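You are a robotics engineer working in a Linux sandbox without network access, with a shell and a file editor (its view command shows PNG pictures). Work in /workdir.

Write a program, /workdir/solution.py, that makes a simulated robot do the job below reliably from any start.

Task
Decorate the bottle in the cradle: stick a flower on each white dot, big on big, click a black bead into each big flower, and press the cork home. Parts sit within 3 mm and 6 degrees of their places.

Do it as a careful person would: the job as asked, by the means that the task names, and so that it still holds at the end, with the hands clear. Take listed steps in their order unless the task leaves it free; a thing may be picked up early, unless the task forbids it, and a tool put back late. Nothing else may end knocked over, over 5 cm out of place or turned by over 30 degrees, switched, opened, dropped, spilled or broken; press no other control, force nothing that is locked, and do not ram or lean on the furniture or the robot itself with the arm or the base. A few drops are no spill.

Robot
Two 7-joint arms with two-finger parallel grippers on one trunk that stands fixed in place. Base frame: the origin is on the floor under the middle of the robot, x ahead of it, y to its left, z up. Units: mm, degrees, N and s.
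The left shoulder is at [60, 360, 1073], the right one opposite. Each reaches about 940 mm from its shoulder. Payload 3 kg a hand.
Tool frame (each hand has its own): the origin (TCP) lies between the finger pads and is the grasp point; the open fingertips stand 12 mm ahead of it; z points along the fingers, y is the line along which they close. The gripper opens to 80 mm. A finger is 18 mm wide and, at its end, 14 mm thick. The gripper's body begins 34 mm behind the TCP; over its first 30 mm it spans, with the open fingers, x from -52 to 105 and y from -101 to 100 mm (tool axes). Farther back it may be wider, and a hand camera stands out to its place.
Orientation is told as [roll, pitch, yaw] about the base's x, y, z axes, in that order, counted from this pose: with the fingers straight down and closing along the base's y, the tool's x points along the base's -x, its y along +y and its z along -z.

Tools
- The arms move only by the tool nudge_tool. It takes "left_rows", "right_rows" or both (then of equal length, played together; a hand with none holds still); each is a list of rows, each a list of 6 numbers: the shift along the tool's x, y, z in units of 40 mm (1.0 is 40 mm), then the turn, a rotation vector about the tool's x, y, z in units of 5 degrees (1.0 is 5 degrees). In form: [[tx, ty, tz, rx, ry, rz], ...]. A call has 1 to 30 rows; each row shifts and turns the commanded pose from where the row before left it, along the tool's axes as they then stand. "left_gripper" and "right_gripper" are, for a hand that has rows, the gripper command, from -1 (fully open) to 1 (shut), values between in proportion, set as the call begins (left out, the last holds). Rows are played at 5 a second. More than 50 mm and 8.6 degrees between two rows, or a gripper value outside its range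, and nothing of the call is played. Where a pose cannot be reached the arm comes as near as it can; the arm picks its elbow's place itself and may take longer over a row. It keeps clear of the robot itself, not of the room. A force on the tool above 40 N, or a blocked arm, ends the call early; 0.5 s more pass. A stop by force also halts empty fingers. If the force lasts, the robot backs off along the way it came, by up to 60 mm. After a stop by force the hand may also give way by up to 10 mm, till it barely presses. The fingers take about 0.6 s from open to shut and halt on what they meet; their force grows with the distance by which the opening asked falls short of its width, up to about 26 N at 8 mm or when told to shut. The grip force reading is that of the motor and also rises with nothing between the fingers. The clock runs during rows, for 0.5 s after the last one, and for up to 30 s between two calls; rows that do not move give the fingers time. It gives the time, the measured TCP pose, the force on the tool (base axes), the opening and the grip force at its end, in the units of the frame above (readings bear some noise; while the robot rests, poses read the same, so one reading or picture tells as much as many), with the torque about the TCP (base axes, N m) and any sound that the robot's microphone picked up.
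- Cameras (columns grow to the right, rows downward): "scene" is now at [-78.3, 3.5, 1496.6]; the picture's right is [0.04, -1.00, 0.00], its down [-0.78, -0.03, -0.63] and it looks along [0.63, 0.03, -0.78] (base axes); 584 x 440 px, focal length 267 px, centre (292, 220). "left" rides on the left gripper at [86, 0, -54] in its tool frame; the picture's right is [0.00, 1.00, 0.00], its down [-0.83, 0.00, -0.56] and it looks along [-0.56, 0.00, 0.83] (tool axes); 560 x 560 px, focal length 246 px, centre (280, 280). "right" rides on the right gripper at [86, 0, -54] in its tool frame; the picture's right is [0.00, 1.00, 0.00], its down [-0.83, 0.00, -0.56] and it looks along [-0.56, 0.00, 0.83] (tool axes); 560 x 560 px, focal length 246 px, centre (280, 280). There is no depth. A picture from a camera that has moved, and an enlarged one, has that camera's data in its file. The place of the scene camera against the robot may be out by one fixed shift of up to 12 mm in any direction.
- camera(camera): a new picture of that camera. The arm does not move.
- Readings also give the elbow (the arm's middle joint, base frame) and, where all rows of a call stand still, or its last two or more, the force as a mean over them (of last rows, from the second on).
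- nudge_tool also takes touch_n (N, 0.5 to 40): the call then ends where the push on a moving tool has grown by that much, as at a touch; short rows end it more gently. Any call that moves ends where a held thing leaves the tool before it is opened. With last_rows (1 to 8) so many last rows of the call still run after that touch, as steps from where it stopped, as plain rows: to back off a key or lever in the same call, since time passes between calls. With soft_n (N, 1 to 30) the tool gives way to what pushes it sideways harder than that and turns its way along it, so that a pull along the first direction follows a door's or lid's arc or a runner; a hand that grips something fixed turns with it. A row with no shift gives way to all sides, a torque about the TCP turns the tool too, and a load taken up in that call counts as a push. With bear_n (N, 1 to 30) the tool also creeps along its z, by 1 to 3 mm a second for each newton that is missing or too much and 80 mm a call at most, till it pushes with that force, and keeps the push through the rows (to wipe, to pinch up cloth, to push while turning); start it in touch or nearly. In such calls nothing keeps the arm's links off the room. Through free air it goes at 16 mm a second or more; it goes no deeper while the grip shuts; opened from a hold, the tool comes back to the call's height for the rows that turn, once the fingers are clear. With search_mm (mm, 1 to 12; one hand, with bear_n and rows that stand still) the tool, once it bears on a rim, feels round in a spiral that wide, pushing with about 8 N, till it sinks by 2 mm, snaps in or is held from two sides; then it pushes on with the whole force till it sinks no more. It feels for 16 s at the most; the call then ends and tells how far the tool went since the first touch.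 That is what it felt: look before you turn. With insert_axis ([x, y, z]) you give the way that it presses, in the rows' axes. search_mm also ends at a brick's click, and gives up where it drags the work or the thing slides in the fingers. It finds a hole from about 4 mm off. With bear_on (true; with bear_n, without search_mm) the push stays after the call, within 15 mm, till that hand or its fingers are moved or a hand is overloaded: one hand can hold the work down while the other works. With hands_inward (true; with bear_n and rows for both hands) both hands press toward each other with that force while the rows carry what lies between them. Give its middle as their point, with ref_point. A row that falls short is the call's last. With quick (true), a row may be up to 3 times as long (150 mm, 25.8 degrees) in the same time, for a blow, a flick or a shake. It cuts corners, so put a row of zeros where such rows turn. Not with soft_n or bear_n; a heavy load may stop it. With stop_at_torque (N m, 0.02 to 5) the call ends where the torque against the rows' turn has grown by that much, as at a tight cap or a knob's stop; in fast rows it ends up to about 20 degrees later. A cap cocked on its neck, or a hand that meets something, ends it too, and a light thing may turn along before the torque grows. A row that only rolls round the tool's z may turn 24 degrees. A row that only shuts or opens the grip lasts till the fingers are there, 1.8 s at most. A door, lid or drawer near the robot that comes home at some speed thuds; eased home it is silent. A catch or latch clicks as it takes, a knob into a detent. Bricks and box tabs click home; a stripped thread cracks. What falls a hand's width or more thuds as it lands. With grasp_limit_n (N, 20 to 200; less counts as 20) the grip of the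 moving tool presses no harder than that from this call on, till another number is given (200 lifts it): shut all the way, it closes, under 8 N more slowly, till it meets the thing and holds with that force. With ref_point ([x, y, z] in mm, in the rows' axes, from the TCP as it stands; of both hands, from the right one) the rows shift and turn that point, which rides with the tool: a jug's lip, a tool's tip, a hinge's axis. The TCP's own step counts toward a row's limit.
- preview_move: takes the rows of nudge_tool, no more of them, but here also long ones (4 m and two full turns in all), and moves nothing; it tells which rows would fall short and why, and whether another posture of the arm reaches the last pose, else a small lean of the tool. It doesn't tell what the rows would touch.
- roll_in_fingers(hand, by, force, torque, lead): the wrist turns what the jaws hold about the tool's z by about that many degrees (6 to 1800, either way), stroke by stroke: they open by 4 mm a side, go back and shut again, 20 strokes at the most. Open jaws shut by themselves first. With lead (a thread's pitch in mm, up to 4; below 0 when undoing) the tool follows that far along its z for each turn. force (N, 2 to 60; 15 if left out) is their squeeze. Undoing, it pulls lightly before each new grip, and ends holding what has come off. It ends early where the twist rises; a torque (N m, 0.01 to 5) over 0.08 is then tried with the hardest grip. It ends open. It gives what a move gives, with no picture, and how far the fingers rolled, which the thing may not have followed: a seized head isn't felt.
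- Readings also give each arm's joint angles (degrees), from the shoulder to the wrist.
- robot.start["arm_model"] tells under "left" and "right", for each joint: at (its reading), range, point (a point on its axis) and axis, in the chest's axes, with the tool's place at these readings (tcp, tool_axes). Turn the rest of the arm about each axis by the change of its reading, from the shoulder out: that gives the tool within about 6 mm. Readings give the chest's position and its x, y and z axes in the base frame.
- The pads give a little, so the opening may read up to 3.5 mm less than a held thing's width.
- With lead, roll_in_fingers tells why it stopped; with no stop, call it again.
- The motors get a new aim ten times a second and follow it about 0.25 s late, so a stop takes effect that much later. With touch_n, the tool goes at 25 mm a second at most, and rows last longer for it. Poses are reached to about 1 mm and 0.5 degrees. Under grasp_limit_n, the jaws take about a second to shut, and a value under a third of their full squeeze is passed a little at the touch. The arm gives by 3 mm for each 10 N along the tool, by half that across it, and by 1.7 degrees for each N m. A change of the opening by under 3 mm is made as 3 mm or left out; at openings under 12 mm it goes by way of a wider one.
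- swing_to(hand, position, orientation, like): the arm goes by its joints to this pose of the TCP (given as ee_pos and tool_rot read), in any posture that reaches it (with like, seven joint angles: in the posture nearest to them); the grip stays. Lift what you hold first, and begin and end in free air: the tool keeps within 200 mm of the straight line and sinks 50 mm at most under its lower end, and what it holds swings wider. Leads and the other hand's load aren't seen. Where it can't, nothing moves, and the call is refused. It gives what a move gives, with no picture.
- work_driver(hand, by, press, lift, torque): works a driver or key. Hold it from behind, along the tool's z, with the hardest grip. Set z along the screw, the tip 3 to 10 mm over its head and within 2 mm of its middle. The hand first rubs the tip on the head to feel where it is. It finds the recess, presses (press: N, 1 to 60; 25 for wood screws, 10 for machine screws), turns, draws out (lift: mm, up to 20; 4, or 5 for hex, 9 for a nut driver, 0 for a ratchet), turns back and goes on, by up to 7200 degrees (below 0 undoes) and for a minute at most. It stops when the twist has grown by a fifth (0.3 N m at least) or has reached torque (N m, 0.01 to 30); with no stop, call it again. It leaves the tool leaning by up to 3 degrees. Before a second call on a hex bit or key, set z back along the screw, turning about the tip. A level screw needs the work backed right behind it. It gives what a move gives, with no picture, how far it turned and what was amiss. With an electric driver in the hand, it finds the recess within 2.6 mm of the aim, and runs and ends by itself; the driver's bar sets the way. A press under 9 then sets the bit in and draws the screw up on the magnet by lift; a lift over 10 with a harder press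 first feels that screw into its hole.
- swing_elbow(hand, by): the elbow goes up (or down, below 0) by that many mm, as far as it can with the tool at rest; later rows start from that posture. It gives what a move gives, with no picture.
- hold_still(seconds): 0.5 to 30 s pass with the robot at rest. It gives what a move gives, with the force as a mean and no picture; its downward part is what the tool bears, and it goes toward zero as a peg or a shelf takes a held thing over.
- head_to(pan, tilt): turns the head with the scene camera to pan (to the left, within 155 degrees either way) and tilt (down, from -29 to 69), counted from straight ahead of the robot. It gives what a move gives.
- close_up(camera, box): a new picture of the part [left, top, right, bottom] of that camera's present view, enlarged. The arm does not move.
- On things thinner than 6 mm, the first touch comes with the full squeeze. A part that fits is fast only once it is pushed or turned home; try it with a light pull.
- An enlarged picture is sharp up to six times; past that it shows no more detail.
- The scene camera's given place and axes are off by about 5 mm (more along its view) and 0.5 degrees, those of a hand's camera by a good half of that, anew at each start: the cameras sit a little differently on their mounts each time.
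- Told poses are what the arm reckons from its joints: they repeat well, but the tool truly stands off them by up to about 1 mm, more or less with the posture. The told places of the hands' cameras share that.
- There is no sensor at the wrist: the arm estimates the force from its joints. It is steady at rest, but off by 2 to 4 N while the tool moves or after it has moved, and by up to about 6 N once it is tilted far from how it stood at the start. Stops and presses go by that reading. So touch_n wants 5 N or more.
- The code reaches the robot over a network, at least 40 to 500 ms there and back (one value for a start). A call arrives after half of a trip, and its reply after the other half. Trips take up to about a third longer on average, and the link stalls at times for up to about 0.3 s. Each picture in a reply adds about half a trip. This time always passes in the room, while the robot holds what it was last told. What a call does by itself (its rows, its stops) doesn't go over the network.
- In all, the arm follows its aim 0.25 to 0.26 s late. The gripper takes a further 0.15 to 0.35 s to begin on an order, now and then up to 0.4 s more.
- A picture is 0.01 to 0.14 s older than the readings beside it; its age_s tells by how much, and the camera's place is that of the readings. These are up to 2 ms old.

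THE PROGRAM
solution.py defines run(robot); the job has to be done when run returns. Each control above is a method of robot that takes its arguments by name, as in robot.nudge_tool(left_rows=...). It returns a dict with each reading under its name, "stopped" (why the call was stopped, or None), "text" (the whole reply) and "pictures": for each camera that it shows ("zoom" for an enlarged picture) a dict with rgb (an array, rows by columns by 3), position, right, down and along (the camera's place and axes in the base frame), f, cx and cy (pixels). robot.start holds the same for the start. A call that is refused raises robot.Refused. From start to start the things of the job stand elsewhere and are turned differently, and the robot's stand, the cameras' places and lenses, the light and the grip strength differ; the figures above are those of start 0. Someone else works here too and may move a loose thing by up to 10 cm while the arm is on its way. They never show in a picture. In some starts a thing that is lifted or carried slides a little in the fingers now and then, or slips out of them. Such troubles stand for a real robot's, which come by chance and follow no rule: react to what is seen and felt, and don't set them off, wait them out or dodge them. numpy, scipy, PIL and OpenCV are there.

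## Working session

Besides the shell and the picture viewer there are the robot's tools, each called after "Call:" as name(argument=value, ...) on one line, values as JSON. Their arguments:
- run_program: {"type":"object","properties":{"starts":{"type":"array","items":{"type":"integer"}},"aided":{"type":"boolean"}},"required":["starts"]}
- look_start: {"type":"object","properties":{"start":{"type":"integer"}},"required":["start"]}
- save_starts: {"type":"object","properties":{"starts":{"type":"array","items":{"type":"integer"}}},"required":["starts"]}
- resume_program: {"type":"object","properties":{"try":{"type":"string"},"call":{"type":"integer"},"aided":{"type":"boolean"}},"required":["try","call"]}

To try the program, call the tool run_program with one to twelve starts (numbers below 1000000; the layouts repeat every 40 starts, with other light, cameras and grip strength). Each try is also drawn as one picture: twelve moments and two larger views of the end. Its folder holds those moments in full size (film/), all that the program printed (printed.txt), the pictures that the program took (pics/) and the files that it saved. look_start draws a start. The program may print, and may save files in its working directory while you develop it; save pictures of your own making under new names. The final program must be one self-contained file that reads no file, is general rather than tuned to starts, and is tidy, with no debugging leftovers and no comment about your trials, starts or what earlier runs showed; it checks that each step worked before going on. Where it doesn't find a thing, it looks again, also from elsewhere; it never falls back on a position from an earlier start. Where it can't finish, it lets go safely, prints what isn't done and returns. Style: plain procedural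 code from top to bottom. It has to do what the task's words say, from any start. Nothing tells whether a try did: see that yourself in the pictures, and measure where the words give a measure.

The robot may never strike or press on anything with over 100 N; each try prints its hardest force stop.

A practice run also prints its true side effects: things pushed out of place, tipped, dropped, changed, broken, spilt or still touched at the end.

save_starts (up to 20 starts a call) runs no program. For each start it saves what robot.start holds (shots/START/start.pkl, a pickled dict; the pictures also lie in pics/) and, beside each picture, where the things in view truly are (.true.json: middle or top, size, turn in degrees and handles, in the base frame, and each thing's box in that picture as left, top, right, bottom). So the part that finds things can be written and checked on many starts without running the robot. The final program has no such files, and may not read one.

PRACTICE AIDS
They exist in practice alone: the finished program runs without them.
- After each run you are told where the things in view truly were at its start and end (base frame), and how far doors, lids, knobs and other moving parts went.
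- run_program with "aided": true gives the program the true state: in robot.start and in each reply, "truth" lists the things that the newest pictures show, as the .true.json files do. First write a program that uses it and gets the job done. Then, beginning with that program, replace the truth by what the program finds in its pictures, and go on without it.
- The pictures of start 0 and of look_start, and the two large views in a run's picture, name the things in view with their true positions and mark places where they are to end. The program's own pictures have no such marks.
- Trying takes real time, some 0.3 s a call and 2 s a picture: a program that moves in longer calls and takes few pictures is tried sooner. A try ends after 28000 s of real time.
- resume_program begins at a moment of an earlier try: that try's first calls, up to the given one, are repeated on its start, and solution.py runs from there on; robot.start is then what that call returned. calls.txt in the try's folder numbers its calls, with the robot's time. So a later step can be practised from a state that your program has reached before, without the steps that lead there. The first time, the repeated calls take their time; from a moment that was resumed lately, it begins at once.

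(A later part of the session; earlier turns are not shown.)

```bash
cd /workdir; cat src/c_vision.py src/d_shapes.py src/e_bottle.py
```

```text
# ---------------------------------------------------------------- pictures

def as_view(picture, camera):
    """A picture with the place and axes of its camera, corrected by the calibration."""
    axes = np.array([picture["right"], picture["down"], picture["along"]]).T
    view = {"rgb": picture["rgb"], "f": picture["f"], "mid": np.r_[picture["cx"], picture["cy"]],
            "eye": np.array(picture["position"]), "axes": axes, "camera": camera}
    if camera in HANDS:
        view.update(pose=state[camera]["pose"], opening=state[camera]["opening"])
        view = remounted(view, state[camera]["mount"])
    return view


def remounted(view, mount):
    """The view after a shift and a turn of its camera on the mount, and a shift in the room."""
    eye = view["eye"] + view["axes"] @ mount[:3] + mount[6:]
    return dict(view, eye=eye, axes=view["axes"] @ turn(mount[3:6]))


def pixels_of(view, points):
    seen = (points - view["eye"]) @ view["axes"]
    return view["mid"] + view["f"] * seen[..., :2] / seen[..., 2:]


def rays_of(view, pixels):
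    flat = (np.asarray(pixels, float) - view["mid"]) / view["f"]
    return np.concatenate([flat, np.ones_like(flat[..., :1])], -1) @ view["axes"].T


def on_level(view, pixels, height):
    """Where the pixels lie on a level plane."""
    rays = rays_of(view, pixels)
    return view["eye"] + rays * (height - view["eye"][2]) / rays[..., 2:]


def scale_at(view, point):
    """Pixels for each mm at a point."""
    return view["f"] / ((point - view["eye"]) @ view["axes"][:, 2])


def picture(camera):
    return as_view(state["robot"].camera(camera=camera)["pictures"][camera], camera)


def enlarged(camera, middle, half, size=(560, 560)):
    """An enlarged picture of a square about a pixel."""
    half = int(np.clip(half, size[0] / 12 + 1, min(size) / 2))
    left, top = np.clip(np.round(middle).astype(int) - half, 0, np.array(size) - 2 * half).tolist()
    reply = state["robot"].close_up(camera=camera, box=[left, top, left + 2 * half, top + 2 * half])
    return as_view(reply["pictures"]["zoom"], camera)


def close_up(hand, point, radius):
    """An enlarged picture, from the hand's camera, of what lies within a radius of a point."""
    arm = state[hand]
    tool = axes_of(arm["pose"])
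    axes = np.c_[[0, 1, 0], np.cross(CAMERA_SIGHT, [0, 1, 0]), CAMERA_SIGHT]
    lens = state["robot"].start["pictures"][hand]
    view = remounted({"eye": arm["pose"][:3] + tool @ CAMERA_PLACE, "axes": tool @ axes,
                      "f": lens["f"], "mid": np.r_[lens["cx"], lens["cy"]]}, arm["mount"])
    return enlarged(hand, pixels_of(view, point), 1.1 * radius * scale_at(view, point))


def face(hand, point, distance, sights=(-UP,), aside=0):
    """Bring the hand's camera to face a point, looking so many degrees aside of the sights."""
    aim = CAMERA_PLACE + CAMERA_SIGHT * distance
    poses = np.array([pose_with(point, aim, 0, pitch, yaw)
                      for pitch in range(-30, 46, 15) for yaw in range(-240, 241, 20)])
    poses = poses[clearance(poses, 80, obstacles()) > 20]
    if not len(poses):
        return False
    apart = np.min([angle_between(axes_of(poses) @ CAMERA_SIGHT, sight) for sight in sights], 0)
    cost = strain(hand, poses) + effort(hand, poses) + np.abs(apart - aside) / 12
    make_room_for(hand)
    return any(travel(hand, poses[k], 80) for k in cheapest(cost, 15))


def smooth_colours(view, blur=1.0):
    """Red, green and blue of a picture, with the grain taken out."""
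    return cv2.GaussianBlur(view["rgb"].astype(np.float32), (0, 0), blur).transpose(2, 0, 1)


def blobs(mask, least):
    """The connected patches of a mask, largest first, each as an array of pixels."""
    count, labels, stats, _ = cv2.connectedComponentsWithStats(mask.astype(np.uint8))
    order = [k for k in 1 + np.argsort(-stats[1:, 4]) if stats[k, 4] >= least]
    return [np.argwhere(labels == k)[:, ::-1] + 0.5 for k in order[:60]]


def filled(view, pixels, grow=0):
    """A mask of the hull round these pixels, grown by so many pixels."""
    mask = np.zeros(view["rgb"].shape[:2], np.uint8)
    hull = cv2.convexHull(np.clip(pixels, -5000, 5000).astype(np.int32))
    cv2.fillConvexPoly(mask, hull, 1)
    if grow >= 1:
        cv2.polylines(mask, [hull], True, 1, int(2 * grow))
    return mask > 0


def sample(image, pixels):
    grid = (pixels - 0.5).astype(np.float32)
    return cv2.remap(image, grid[..., 0], grid[..., 1], cv2.INTER_LINEAR,
                     borderMode=cv2.BORDER_REPLICATE)


def find_circle(view, image, centre, radius, reach, axes=np.eye(3)):
    """The rim of a disc that is brighter than its surroundings, in the plane of two axes.

    Gives its centre, its radius and the share of the rim that was seen.
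    """
    angles = np.linspace(0, 2 * np.pi, 60, endpoint=False)
    spokes = np.c_[np.cos(angles), np.sin(angles)]
    for reach in (reach, reach / 2, reach / 4):
        radii = np.linspace(radius - reach, radius + reach, 61)
        flat = spokes[:, None] * radii[:, None]
        shades = sample(image, pixels_of(view, centre + flat @ axes[:, :2].T))
        drops = cv2.GaussianBlur(-np.gradient(shades, axis=1), (0, 1), 2)
        rim = flat[np.arange(len(flat)), drops.argmax(1)]
        fit = least_squares(lambda x: np.linalg.norm(rim - x[:2], axis=1) - x[2], [0, 0, radius],
                            loss="cauchy", f_scale=reach / 10)
        centre, radius = centre + axes[:, :2] @ fit.x[:2], fit.x[2]
    limit = 0.1 + 0.6 / scale_at(view, centre)
    return centre, radius, np.mean((np.abs(fit.fun) < limit) & (drops.max(1) > 0))


# ---------------------------------------------------------------- shapes

def revolved(profile, count=24):
    """Points round the z axis for a profile of (radius, z)."""
    angles = np.linspace(0, 2 * np.pi, count, endpoint=False)
    return np.array([[r * np.cos(a), r * np.sin(a), z] for r, z in profile for a in angles])


def flower_shape(spread, length, width):
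    """Five oval petals with rounded tops, the first one along x."""
    profile = [(0.92, -4.5), (1, -2), (0.99, 2.1), (0.86, 3.6), (0.55, 4.5)]
    petal = revolved(profile) * [length, width, 1] + [spread, 0, 0]
    petal = np.vstack([petal, revolved([(2, -4.5), (2, 4.5)], 10)])
    return [petal @ turn(UP * 72 * k).T for k in range(5)]


def bottle_shape():
    """The flat bottle on its side, in the bench frame."""
    rings = [(-52, 22, 18), (-48, 34, 20), (-38, 46.5, 22), (-24, 51.5, 22), (94, 47.5, 22),
             (100, 45, 20), (102.5, 40, 16)]
    angles = np.linspace(0, 2 * np.pi, 40, endpoint=False)
    across, high = [np.sign(w) * np.abs(w) ** 0.5 for w in (np.cos(angles), np.sin(angles))]
    body = [np.c_[np.full(len(angles), u), across * v, high * z] for u, v, z in rings]
    neck = revolved([(13.5, -102), (15, -100), (17.5, -86)])[:, [2, 0, 1]]
    return [np.vstack(body), neck]


# A shape is a list of convex pieces. A part has its origin in the middle of the band where it
# is gripped, and goes in along its -z.
SHAPES = {
    "big": flower_shape(8.7, 5.25, 5.45),
    "small": flower_shape(5.35, 3.65, 3.55),
    "bead": [revolved([(5.35, -3.9), (5.8, -3.3), (5.8, 3.5), (3.4, 6)]),
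             revolved([(1.5, -9.9), (2.25, -8.6), (2.25, -3)])],
    "cork": [revolved([(14.5, -9.5), (15.9, -8.5), (15.9, 7.5), (13.8, 9.5)]),
             revolved([(8.5, -25.5), (10.5, -23), (10.5, -9)])],
    "bottle": bottle_shape()}
COMPASS = np.array([[np.cos(a), np.sin(a)] for a in np.arange(48) * np.pi / 24])


def points_of(part):
    return np.vstack(SHAPES[part["kind"]]) @ part["axes"].T + part["centre"]


def tilt_of(part):
    return angle_between(part["axes"][:, 2], UP)


def outline_of(view, pixels):
    """How far a patch of pixels reaches in each direction of the picture."""
    hull = cv2.convexHull(pixels.astype(np.float32))[:, 0]
    ends = hull[(hull @ COMPASS.T).argmax(0)]
    inside = ((ends > 2) & (ends < np.array(view["rgb"].shape[1::-1]) - 2)).all(1)
    return {"view": view, "reach": (ends * COMPASS).sum(1) + 0.3, "use": inside}


def fit_shape(part, outlines, shift=(50, 50, 50), twist=(90, 90, 90), rest=None, soft=0.25):
    """Move a part till it fills its outlines.

    `shift` and `twist` tell how far it may be off along and about each axis of the room;
    `rest` is the height that its lowest point should have. The result has a "misfit" in mm.
    """
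    def moved(x):
        return dict(part, centre=part["centre"] + x[:3], axes=turn(x[3:]) @ part["axes"])

    def misses(x):
        points = points_of(moved(x))
        return np.concatenate([
            line["use"] * ((pixels_of(line["view"], points) @ COMPASS.T).max(0) - line["reach"])
            / scale_at(line["view"], part["centre"]) for line in outlines])

    def residuals(x):
        errors = misses(x)
        lifted = [] if rest is None else [points_of(moved(x))[:, 2].min() - rest]
        return np.r_[errors / (1 + (errors / soft) ** 2) ** 0.25, x / np.r_[shift, twist], lifted]

    x = least_squares(residuals, np.full(6, 0.01), x_scale=[1, 1, 1, 5, 5, 5], max_nfev=30).x
    return dict(moved(x), misfit=np.abs(misses(x)).mean())


# ---------------------------------------------------------------- the bottle and the cameras

def blue_patches(view, least):
    red, green, blue = smooth_colours(view)
    mask = (blue > 1.6 * red + 12) & (blue > 1.2 * green)
    return blobs(cv2.morphologyEx(mask.astype(np.uint8), cv2.MORPH_CLOSE, np.ones((3, 3))), least)


def white_patches(view, patch):
    """The white patches that lie within a blue one."""
    red, green, blue = smooth_colours(view)
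    body = filled(view, patch)
    white = body & (red > 0.72 * blue) & (blue > 0.8 * red) & (red > 0.5 * np.median(blue[body]))
    return blobs(white, max(6, len(patch) / 400))


def dot_count(view, patch):
    """How many filled ellipses of white a blue patch has."""
    count = 0
    for spot in white_patches(view, patch):
        long, short = np.sqrt(np.linalg.eigvalsh(np.cov(spot.T)))[::-1]
        count += long < 3 * short and abs(len(spot) / (4 * np.pi * long * short) - 1) < 0.05
    return count


def fit_bottle(view, patch):
    """The level bottle that best fills a blue patch."""
    ray = rays_of(view, patch.mean(0))
    distance = view["f"] * np.sqrt(15000 / filled(view, patch).sum())
    guesses = [{"kind": "bottle", "centre": view["eye"] + ray * distance, "axes": turn(UP * yaw)}
               for yaw in range(0, 360, 45)]
    fits = [fit_shape(guess, [outline_of(view, patch)], (500,) * 3, (0.01, 0.01, 500), soft=2)
            for guess in guesses]
    return min(fits, key=lambda fit: fit["misfit"])


def find_bottle():
    """Look round with the head for the blue bottle that has white dots."""
    robot = state["robot"]
    pan, tilt = robot.start["head pan, tilt"]
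    for aim in [None, (pan - 20, tilt), (pan + 20, tilt), (0, 35), (0, 65), (-45, 50), (45, 50)]:
        if aim:
            robot.head_to(pan=aim[0], tilt=aim[1])
        scene = picture("scene")
        size = scene["rgb"].shape[1::-1]
        for patch in blue_patches(scene, 80)[:5]:
            view = enlarged("scene", patch.mean(0), 0.7 * np.ptp(patch, axis=0).max(), size)
            for body in blue_patches(view, 3000)[:2]:
                if dot_count(view, body) >= 3:
                    bottle = fit_bottle(view, body)
                    if bottle["misfit"] < 4:
                        return bottle
    raise Trouble("the bottle with the white dots was not found")


def dots_in(view, patch, height):
    """Centre and radius of each white dot that a view shows, on a level plane."""
    red = smooth_colours(view)[0]
    dots = []
    for spot in white_patches(view, patch):
        points = on_level(view, spot, height)
        radius = np.sqrt(2 * points[:, :2].var(0).sum())
        if 4 < radius < 14:
            centre, radius, seen = find_circle(view, red, points.mean(0), radius, 2.5)
            if seen > 0.7:
                dots.append((centre, radius))
    return dots


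def notch_pixels(view):
    """The two black notches between the shut finger pads, or None."""
    shade = cv2.GaussianBlur(np.log(view["rgb"].mean(2) + 6), (0, 0), 3)
    pits = np.minimum(*[cv2.morphologyEx(shade, cv2.MORPH_BLACKHAT, np.ones(size))
                        for size in ((1, 25), (25, 1))])
    spots = blobs(pits > max(0.2, 0.4 * pits.max()), 12)
    spots = [(spot.mean(0), sample(pits, spot.mean(0)[None, None])[0, 0]) for spot in spots]
    expected = pixels_of(view, view["pose"][:3] + PAD_NOTCHES @ axes_of(view["pose"]).T)
    apart = expected[1, 1] - expected[0, 1]
    pairs = [(depth_a * depth_b, np.array([a, b])) for a, depth_a in spots for b, depth_b in spots
             if abs(a[0] - b[0]) < 8 and 0.82 < (b[1] - a[1]) / apart < 1.25]
    return max(pairs, key=lambda pair: pair[0])[1] if pairs else None


def calibration_views(hand):
    """Views of the bottle from above and from well-spread sides."""
    views = []
    for aside in (0, 38, 38, 38):
        sights = [view["axes"][:, 2] for view in views] or [-UP]
        if face(hand, from_bench(UP * BOTTLE_TOP), 230, sights, aside):
            views.append(close_up(hand, from_bench([0, 0, 0]), 135))
    return views


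def calibrate(hand):
    """Find how the hand's camera truly sits, and with it the bottle and its dots."""
    arm = state[hand]
    arm["mount"] = np.zeros(9)
    views = calibration_views(hand)
    if len(views) < 2:
        return False
    set_opening(hand, 0)
    shut = enlarged(hand, [280, 380], 55)
    notches = notch_pixels(shut)
    views = [view for view in views if blue_patches(view, 3000)]
    patches = [blue_patches(view, 3000)[0] for view in views]
    if len(views) < 2:
        return False
    offset = np.mean([view["pose"][:3] + axes_of(view["pose"]) @ CAMERA_PLACE - view["eye"]
                      for view in views + [shut]], 0)

    outlines = [outline_of(view, patch) for view, patch in zip(views, patches)]
    level = (0.01, 0.01, 90)
    bottle = fit_shape(state["bench"], outlines, twist=level, soft=1)
    height = bottle["centre"][2] + BOTTLE_TOP
    dots, sightings = [], []
    for view, patch in zip(views, patches):
        for centre, radius in dots_in(view, patch, height):
            near = [k for k, dot in enumerate(dots) if np.linalg.norm(dot[0] - centre) < 16]
            if not near:
                dots.append((centre, radius))
            sightings.append((view, pixels_of(view, centre), near[0] if near else len(dots) - 1))

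    def residuals(x):
        mount = np.r_[x[:6], offset]
        centres = np.c_[x[7:].reshape(-1, 2), np.full(len(dots), x[6])]
        errors = [(pixels_of(remounted(view, mount), centres[k]) - pixel) / scale_at(view, centres[k])
                  for view, pixel, k in sightings]
        if notches is not None:
            marks = shut["pose"][:3] + PAD_NOTCHES @ axes_of(shut["pose"]).T
            errors += list(3 * (pixels_of(remounted(shut, mount), marks) - notches)
                           / scale_at(shut, marks[0]))
        return np.r_[np.ravel(errors), x[:3] / 30, x[3:6]]

    if len(sightings) < 8:
        return False
    x = np.r_[np.zeros(6), height, np.ravel([dot[0][:2] for dot in dots])]
    x = least_squares(residuals, x, loss="soft_l1", f_scale=0.5).x
    if np.median(np.abs(residuals(x))) > 0.6:
        return False
    arm["mount"] = np.r_[x[:6], offset]
    outlines = [dict(line, view=remounted(line["view"], arm["mount"])) for line in outlines]
    bottle["centre"][2] = x[6] - BOTTLE_TOP
    arm["bench"] = fit_shape(bottle, outlines, (50, 50, 0.01), level, soft=1)
    arm["dots"] = [{"centre": np.r_[x[7 + 2 * k:9 + 2 * k], x[6]], "radius": dot[1]}
                   for k, dot in enumerate(dots) if sum(s[2] == k for s in sightings) >= 2]
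    white = np.median([view["rgb"][int(pixel[1]), int(pixel[0])] for view, pixel, _ in sightings], 0)
    arm["white"] = white / white[1]
    state["bench"] = arm["bench"]
    print(hand, 'mount', arm["mount"].round(2), 'res %.2f' % np.median(np.abs(residuals(x))), 'n', len(sightings), notches is not None, 'bench', arm["bench"]["centre"].round(1), 'yaw %.2f' % np.degrees(np.arctan2(*arm["bench"]["axes"][1::-1, 0])), 'misfit %.2f' % arm["bench"]["misfit"])  # DEV
    return True
```

```bash
cd /workdir; cat src/f_parts.py src/g_find.py
```

```text
# ---------------------------------------------------------------- seeing the parts

def true_colours(view):
    """Red, green and blue of a hand camera's picture, without the camera's colour cast."""
    white = state[view["camera"]]["white"].astype(np.float32)
    return smooth_colours(view, 1.2) / white[:, None, None] + 2


def shade_of(view, kind):
    """A picture in which parts of this kind are darker than what lies round them."""
    family = FAMILY[kind]
    if family not in view:
        red, green, blue = true_colours(view)
        if family == "flower":
            shade = 3 * np.clip(blue / green + np.abs(red / green - 1.12) / 2, 0.3, 1)
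        elif family == "bead":
            shade = 0.35 * np.sqrt(np.abs(red - blue) + np.abs(red - green) + 0.5 * green)
        else:
            shade = 5 * np.clip(green / red, 0.72, 0.86) + 0.8 * np.log(green)
        view[family] = shade
    return view[family]


def hidden_by_hand(view):
    """A mask of the fingers and the gripper's body in a hand camera's picture."""
    if "hidden" not in view:
        inner = view["opening"] / 2
        boxes = [block([-30, 33], [-100, 100], [-60, -33], 0)]
        for side in (-1, 1):
            boxes.append(block([-9.5, 9.5], side * (inner + np.array([0, 15])), [-8, 12.5], 0))
            boxes.append(block([-12, 12], side * (inner + np.array([0, 30])), [-34, -8], 0))
        corners = [view["pose"][:3] + box[:, :3] @ axes_of(view["pose"]).T for box in boxes]
        view["hidden"] = np.any([filled(view, pixels_of(view, box), 3) for box in corners], 0)
    return view["hidden"]


def silhouette(part, view):
    """Points of a part that lie on its outline in a view, and the outward normals there."""
    points, normals = [], []
    covered = hidden_by_hand(view).astype(np.uint8)
    for piece in SHAPES[part["kind"]]:
        piece = piece @ part["axes"].T + part["centre"]
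        flat = pixels_of(view, piece)
        hull = cv2.convexHull(flat.astype(np.float32), returnPoints=False)[:, 0]
        cv2.fillConvexPoly(covered, np.round(8 * flat[hull] - 4).astype(np.int32), 1, shift=3)
        loop = np.r_[hull, hull[0]]
        run = np.r_[0, np.linalg.norm(np.diff(flat[loop], axis=0), axis=1).cumsum()]
        marks = np.arange(0, run[-1], 0.6 * scale_at(view, part["centre"]))
        points.append(np.transpose([np.interp(marks, run, piece[loop, k]) for k in range(3)]))
        rim = pixels_of(view, points[-1])
        normals.append(unit(np.roll(rim, -1, 0) - np.roll(rim, 1, 0))[:, ::-1] * [1, -1])
    points, normals = np.vstack(points), np.vstack(normals)
    covered[[0, -1]] = covered[:, [0, -1]] = 1
    beside = (pixels_of(view, points) + 3 * normals).astype(int).clip(0, len(covered) - 1)
    free = covered[beside[:, 1], beside[:, 0]] == 0
    return points[free], normals[free]


def edges_near(part, view, reach):
    """For each point of the outline: how far outside it the picture's edge lies, and how clear
    that edge is; and how the point moves outward with each shift and turn of the part."""
    points, normals = silhouette(part, view)
    if len(points) < 3:
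        return np.zeros(0), np.zeros(0), np.zeros((0, 6))
    offsets = np.arange(-reach - 0.3, reach + 0.31, 0.1)
    across = normals[:, None] * offsets[:, None] * scale_at(view, part["centre"])
    shades = sample(shade_of(view, part["kind"]), pixels_of(view, points)[:, None] + across)
    rises = shades[:, 6:] - shades[:, :-6]
    rises = np.maximum(rises, -0.5 * rises) if part["kind"] == "bead" else rises
    best = (rises * (1 - 0.5 * (offsets[3:-3] / reach) ** 2)).argmax(1)
    clear = np.clip(rises[np.arange(len(best)), best] / 0.3, 0, 1)
    sights = (points - view["eye"]) @ view["axes"]
    slant = -(normals * sights[:, :2]).sum(1) / sights[:, 2]
    outward = np.c_[normals, slant] @ view["axes"].T
    levers = np.radians(np.cross(points - part["centre"], outward))
    return offsets[3:-3][best], clear, np.c_[outward, levers]


def fit_part(part, views, doubt=(5, 5, 5, 30, 30, 30), axes=np.eye(3), reaches=(3, 2.4, 1.8, 1.2, 0.8, 0.6)):
    """Move a part till its outline lies on the edges in the views.

    `doubt` tells how far it may be off along and about the given axes. The result has a
    "match": the share of its outline that is borne out by an edge.
    """
    basis = np.kron(np.eye(2), axes) * doubt
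    moved = np.zeros(6)
    for reach in reaches:
        found = [edges_near(part, view, reach) for view in views]
        misses, clear, slopes = [np.concatenate(column) for column in zip(*found)]
        slopes, change = slopes @ basis, np.zeros(6)
        for _ in range(3):
            weights = 3 * clear / (1 + (3 * (misses - slopes @ change) / reach) ** 2) / reach
            change = np.linalg.solve((slopes.T * weights) @ slopes + np.eye(6),
                                     (slopes.T * weights) @ misses - moved)
        moved += change
        step = basis @ change
        part = dict(part, centre=part["centre"] + step[:3], axes=turn(step[3:]) @ part["axes"])
    agreement = clear * np.exp(-((misses - slopes @ change) / 0.25) ** 2)
    return dict(part, match=agreement.sum() / max(len(agreement), 20))


# ---------------------------------------------------------------- finding the parts

def ring_of(image, radius, count):
    """The image as it is at points on a ring round each pixel."""
    shifts = np.round(revolved([(radius, 0)], count)[:, :2]).astype(int)
    return [np.roll(image, shift, (0, 1)) for shift in shifts]


def peaks(strength, least, apart):
    """Row, column and strength of the peaks of an image that lie well apart."""
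    strength, found = strength.copy(), []
    while strength.max() > least and len(found) < 12:
        row, column = np.unravel_index(strength.argmax(), strength.shape)
        found.append((row, column, strength.max()))
        cv2.circle(strength, (int(column), int(row)), int(apart(strength.max())), 0, -1)
    return found


def sightings(view, middle, half):
    """Rough guesses at the parts that a view shows in a square about a point."""
    steps = np.arange(-half, half + 1.0)
    plan = to_bench(middle) + np.dstack(np.meshgrid(steps, steps, [0]))
    plan[..., 2] = ground_under(plan, [TABLE, BOARD, BOTTLE[1]]) + 5.5
    grid = from_bench(plan)
    pixels = pixels_of(view, grid)
    bottle = points_of(state["bench"])
    behind_bottle = filled(view, pixels_of(view, np.vstack([bottle, bottle + UP * 8])))
    seen = (np.isfinite(ground_under(plan, WORK_AREA))
            & ((pixels > 0) & (pixels < len(view["rgb"]))).all(2)
            & ((grid - view["eye"]) @ view["axes"][:, 2] > 0)
            & (sample(hidden_by_hand(view).astype(np.float32), pixels) == 0)
            & ((sample(behind_bottle.astype(np.float32), pixels) == 0) | (plan[..., 2] > 0)))

    def plan_of(image):
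        return sample(cv2.GaussianBlur(image, (0, 0), 0.3 * scale_at(view, middle)), pixels)

    def depth_of(mask, gaps):
        disc = cv2.getStructuringElement(cv2.MORPH_ELLIPSE, (gaps, gaps))
        whole = cv2.morphologyEx(np.pad(mask & seen, 9).astype(np.uint8), cv2.MORPH_CLOSE, disc)
        return cv2.GaussianBlur(cv2.distanceTransform(whole, cv2.DIST_L2, 5), (0, 0), 1)[9:-9, 9:-9]

    dark = cv2.morphologyEx(plan_of(shade_of(view, "bead")), cv2.MORPH_OPEN, np.ones((3, 3)))
    inner = np.percentile(ring_of(dark, 2, 4) + ring_of(dark, 4, 8), 70, axis=0)
    contrast = cv2.GaussianBlur(np.percentile(ring_of(dark, 9.5, 16), 30, axis=0) / inner, (0, 0), 1)
    red, green, blue = colours = np.array([cv2.blur(plan_of(c), (4, 4)) for c in true_colours(view)])
    black = seen & (colours.max(0) < 1.35 * colours.min(0)) & (dark < 2.6)
    brown = (green < 0.8 * red) & (blue < 0.9 * green)
    found = [("big" if depth > 8 else "small", row, column, depth / 4) for row, column, depth
             in peaks(depth_of(plan_of(shade_of(view, "big")) < 1.4, 9), 3.2, lambda depth: 1.6 * depth + 4)]
    found += [("bead", *peak) for peak in peaks(contrast * black, 1.12, lambda _: 11)]
    found += [("cork", row, column, depth / 6) for row, column, depth
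              in peaks(depth_of(brown, 3), 6, lambda _: 40)]
    return [{"kind": kind, "centre": grid[row, column], "axes": np.eye(3), "sure": sure}
            for kind, row, column, sure in found]


def gap_between(a, b):
    return np.linalg.norm((a["centre"] - b["centre"])[:2])


def alike(a, b, within):
    return FAMILY[a["kind"]] == FAMILY[b["kind"]] and gap_between(a, b) < within


def forget(*parts):
    state["loose"] = [other for other in state["loose"] if not any(other is part for part in parts)]


def look_over(hand, point, half, distance):
    """Look down at a square of the bench and note the loose parts in it."""
    if face(hand, point, distance):
        for part in sightings(close_up(hand, point, 1.15 * half), point, half):
            same = [known for known in state["loose"] + state["placed"] if alike(part, known, 10)]
            if all(known["sure"] < part["sure"] for known in same):
                forget(*same)
                state["loose"].append(part)


def nearest_hand(point):
    return min(state["hands"], key=lambda hand: np.linalg.norm(point - SHOULDERS[hand]))


def survey(rows, half, distance):
    """Look over the bench afresh, square by square."""
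    state["loose"] = []
    points = [from_bench([u, v, BOARD_TOP]) for u in np.arange(-350 + half, 500, 1.3 * half) for v in rows]
    for hand in state["hands"]:
        for point in points:
            if nearest_hand(point) == hand:
                look_over(hand, point, half, distance)


def relief(flower, view):
    """How deeply the face that the view shows is grooved: the glued underside is smooth."""
    radius = SHAPES[flower["kind"]][0][:, 0].max()
    height = 4.4 * np.sign((view["eye"] - flower["centre"]) @ flower["axes"][:, 2])
    rings = revolved([(share * radius, height) for share in (0.35, 0.45, 0.55)], 72)
    pixels = pixels_of(view, rings @ flower["axes"].T + flower["centre"]).reshape(3, 72, 2)
    shades = sample(np.log(smooth_colours(view, 1.5).sum(0) + 1), pixels)
    return np.abs(np.fft.rfft(shades)[:, 5:21:5]).mean() / 36


def right_way_up(hand, flower, views):
    """The flower with its axis pointing out of its grooved face."""
    def slant(view):
        return 90 - abs(90 - angle_between(view["eye"] - flower["centre"], flower["axes"][:, 2]))

    for side in (1, -1):
        if min(map(slant, views)) > 50 and face(hand, flower["centre"], 170, [side * flower["axes"][:, 2]]):
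            views = views + [close_up(hand, flower["centre"], 26)]
            flower = fit_part(flower, views)
    view = min(views, key=slant)
    top_shows = (view["eye"] - flower["centre"]) @ flower["axes"][:, 2] > 0
    if slant(view) < 60 and top_shows != (relief(flower, view) > 0.007):
        flower = fit_part(dict(flower, axes=flower["axes"] @ turn([180, 0, 0])), views)
    return flower


def best_fit(kinds, centre, views):
    """The part, of these kinds and however it lies about a point, that best matches the views."""
    guesses = []
    for kind in kinds:
        if FAMILY[kind] == "flower":
            lies = [(0, 0, spin) for spin in (0, 24, 48)]
            lies += [(way, tilt, spin) for tilt in (40, 90) for way in range(0, 360, 60) for spin in (0, 36)]
        else:
            lies = [(way, tilt, 0) for tilt in (90, 135) for way in range(0, 360, 30)]
            lies += [(0, 0, 0), (0, 180, 0)]
        guesses += [{"kind": kind, "centre": centre, "axes": axes}
                    for axes in Rotation.from_euler("ZXZ", lies, degrees=True).as_matrix()]
    wide = 6 if kinds == ["cork"] else 3
    fits = [fit_part(guess, views, reaches=(wide, wide, 2, 1)) for guess in guesses]
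    fits = [fit_part(fit, views, reaches=(1.6, 1.2, 0.8, 0.6))
            for fit in sorted(fits, key=lambda fit: -fit["match"])[:6]]
    return max(fits, key=lambda fit: fit["match"])


def meeting_point(views, points):
    """Where the sight lines from the views through the points come closest together."""
    flats = [np.eye(3) - np.outer(*[unit(point - view["eye"])] * 2) for view, point in zip(views, points)]
    flats.append(0.02 * np.eye(3))
    return np.linalg.solve(sum(flats), sum(flat @ point for flat, point in zip(flats, points + points[:1])))


def rested(part):
    """The part, set level and on the ground under it where it nearly is so already."""
    axis, tilt = part["axes"][:, 2], tilt_of(part)
    even = 90 * round(tilt / 90)
    if abs(tilt - even) < 8:
        part = dict(part, axes=turn(unit(np.cross(UP, axis)) * (even - tilt)) @ part["axes"])
    lowest = to_bench(points_of(part))[:, 2].min()
    gap = ground_under(to_bench(part["centre"]), GROUND) - lowest
    return dict(part, centre=part["centre"] + UP * (0.6 * gap if abs(gap) < 3 else 0))


def inspect(part):
    """Look closely, from two sides, at what was sighted, and note how it truly lies."""
    hand = nearest_hand(part["centre"])
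    spot, views, centres = part, [], []
    for aside in (0, 35):
        if face(hand, spot["centre"], 165, [view["axes"][:, 2] for view in views] or [-UP], aside):
            views.append(close_up(hand, spot["centre"], 40 if part["kind"] == "cork" else 28))
            near = [other for other in sightings(views[-1], spot["centre"], 40) if alike(other, spot, 18)
                    and not any(alike(other, done, 7) for done in state["placed"])]
            if not near and not centres:
                break
            spot = min(near, key=lambda other: gap_between(other, spot), default=spot)
            centres.append(spot["centre"])
    forget(part)
    if len(centres) < 2:
        return None
    kinds = [kind for kind in FAMILY if FAMILY[kind] == FAMILY[part["kind"]]]
    part = best_fit(kinds, meeting_point(views, centres), views)
    log('fit', part)  # DEV
    if part["match"] < 0.48:
        return None
    if FAMILY[part["kind"]] == "flower":
        part = right_way_up(hand, part, views)
    forget(*[other for other in state["loose"] if alike(other, part, 12)])
    state["loose"].append(dict(rested(part), sure=9))
    return state["loose"][-1]


def find(kind, near):
    """A loose part of this kind, freshly measured; the bench is searched again if need be."""
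    def doubt(part):
        return (np.linalg.norm(part["centre"] - near) + 1000 * (part["kind"] != kind)
                + 20000 * max(0, SURE - part["sure"]))

    for search in [None, ([-40], 150, 330), ([-115, 70], 100, 230), ([-150, -30, 90], 85, 200)]:
        if search:
            survey(*search)
        for _ in range(7):
            hopes = [part for part in state["loose"] if FAMILY[part["kind"]] == FAMILY[kind]
                     and (part["kind"] == kind or "match" not in part)]
            if not hopes:
                break
            rough = min(hopes, key=doubt)
            part = inspect(rough)
            if part and part["kind"] == kind:
                return part
            if not part and rough["sure"] > SURE:
                look_over(nearest_hand(rough["centre"]), rough["centre"], 125, 280)
                forget(*[other for other in state["loose"] if alike(other, rough, 4)])
    raise Trouble(f"no loose {NAMES[kind]} was found")
```

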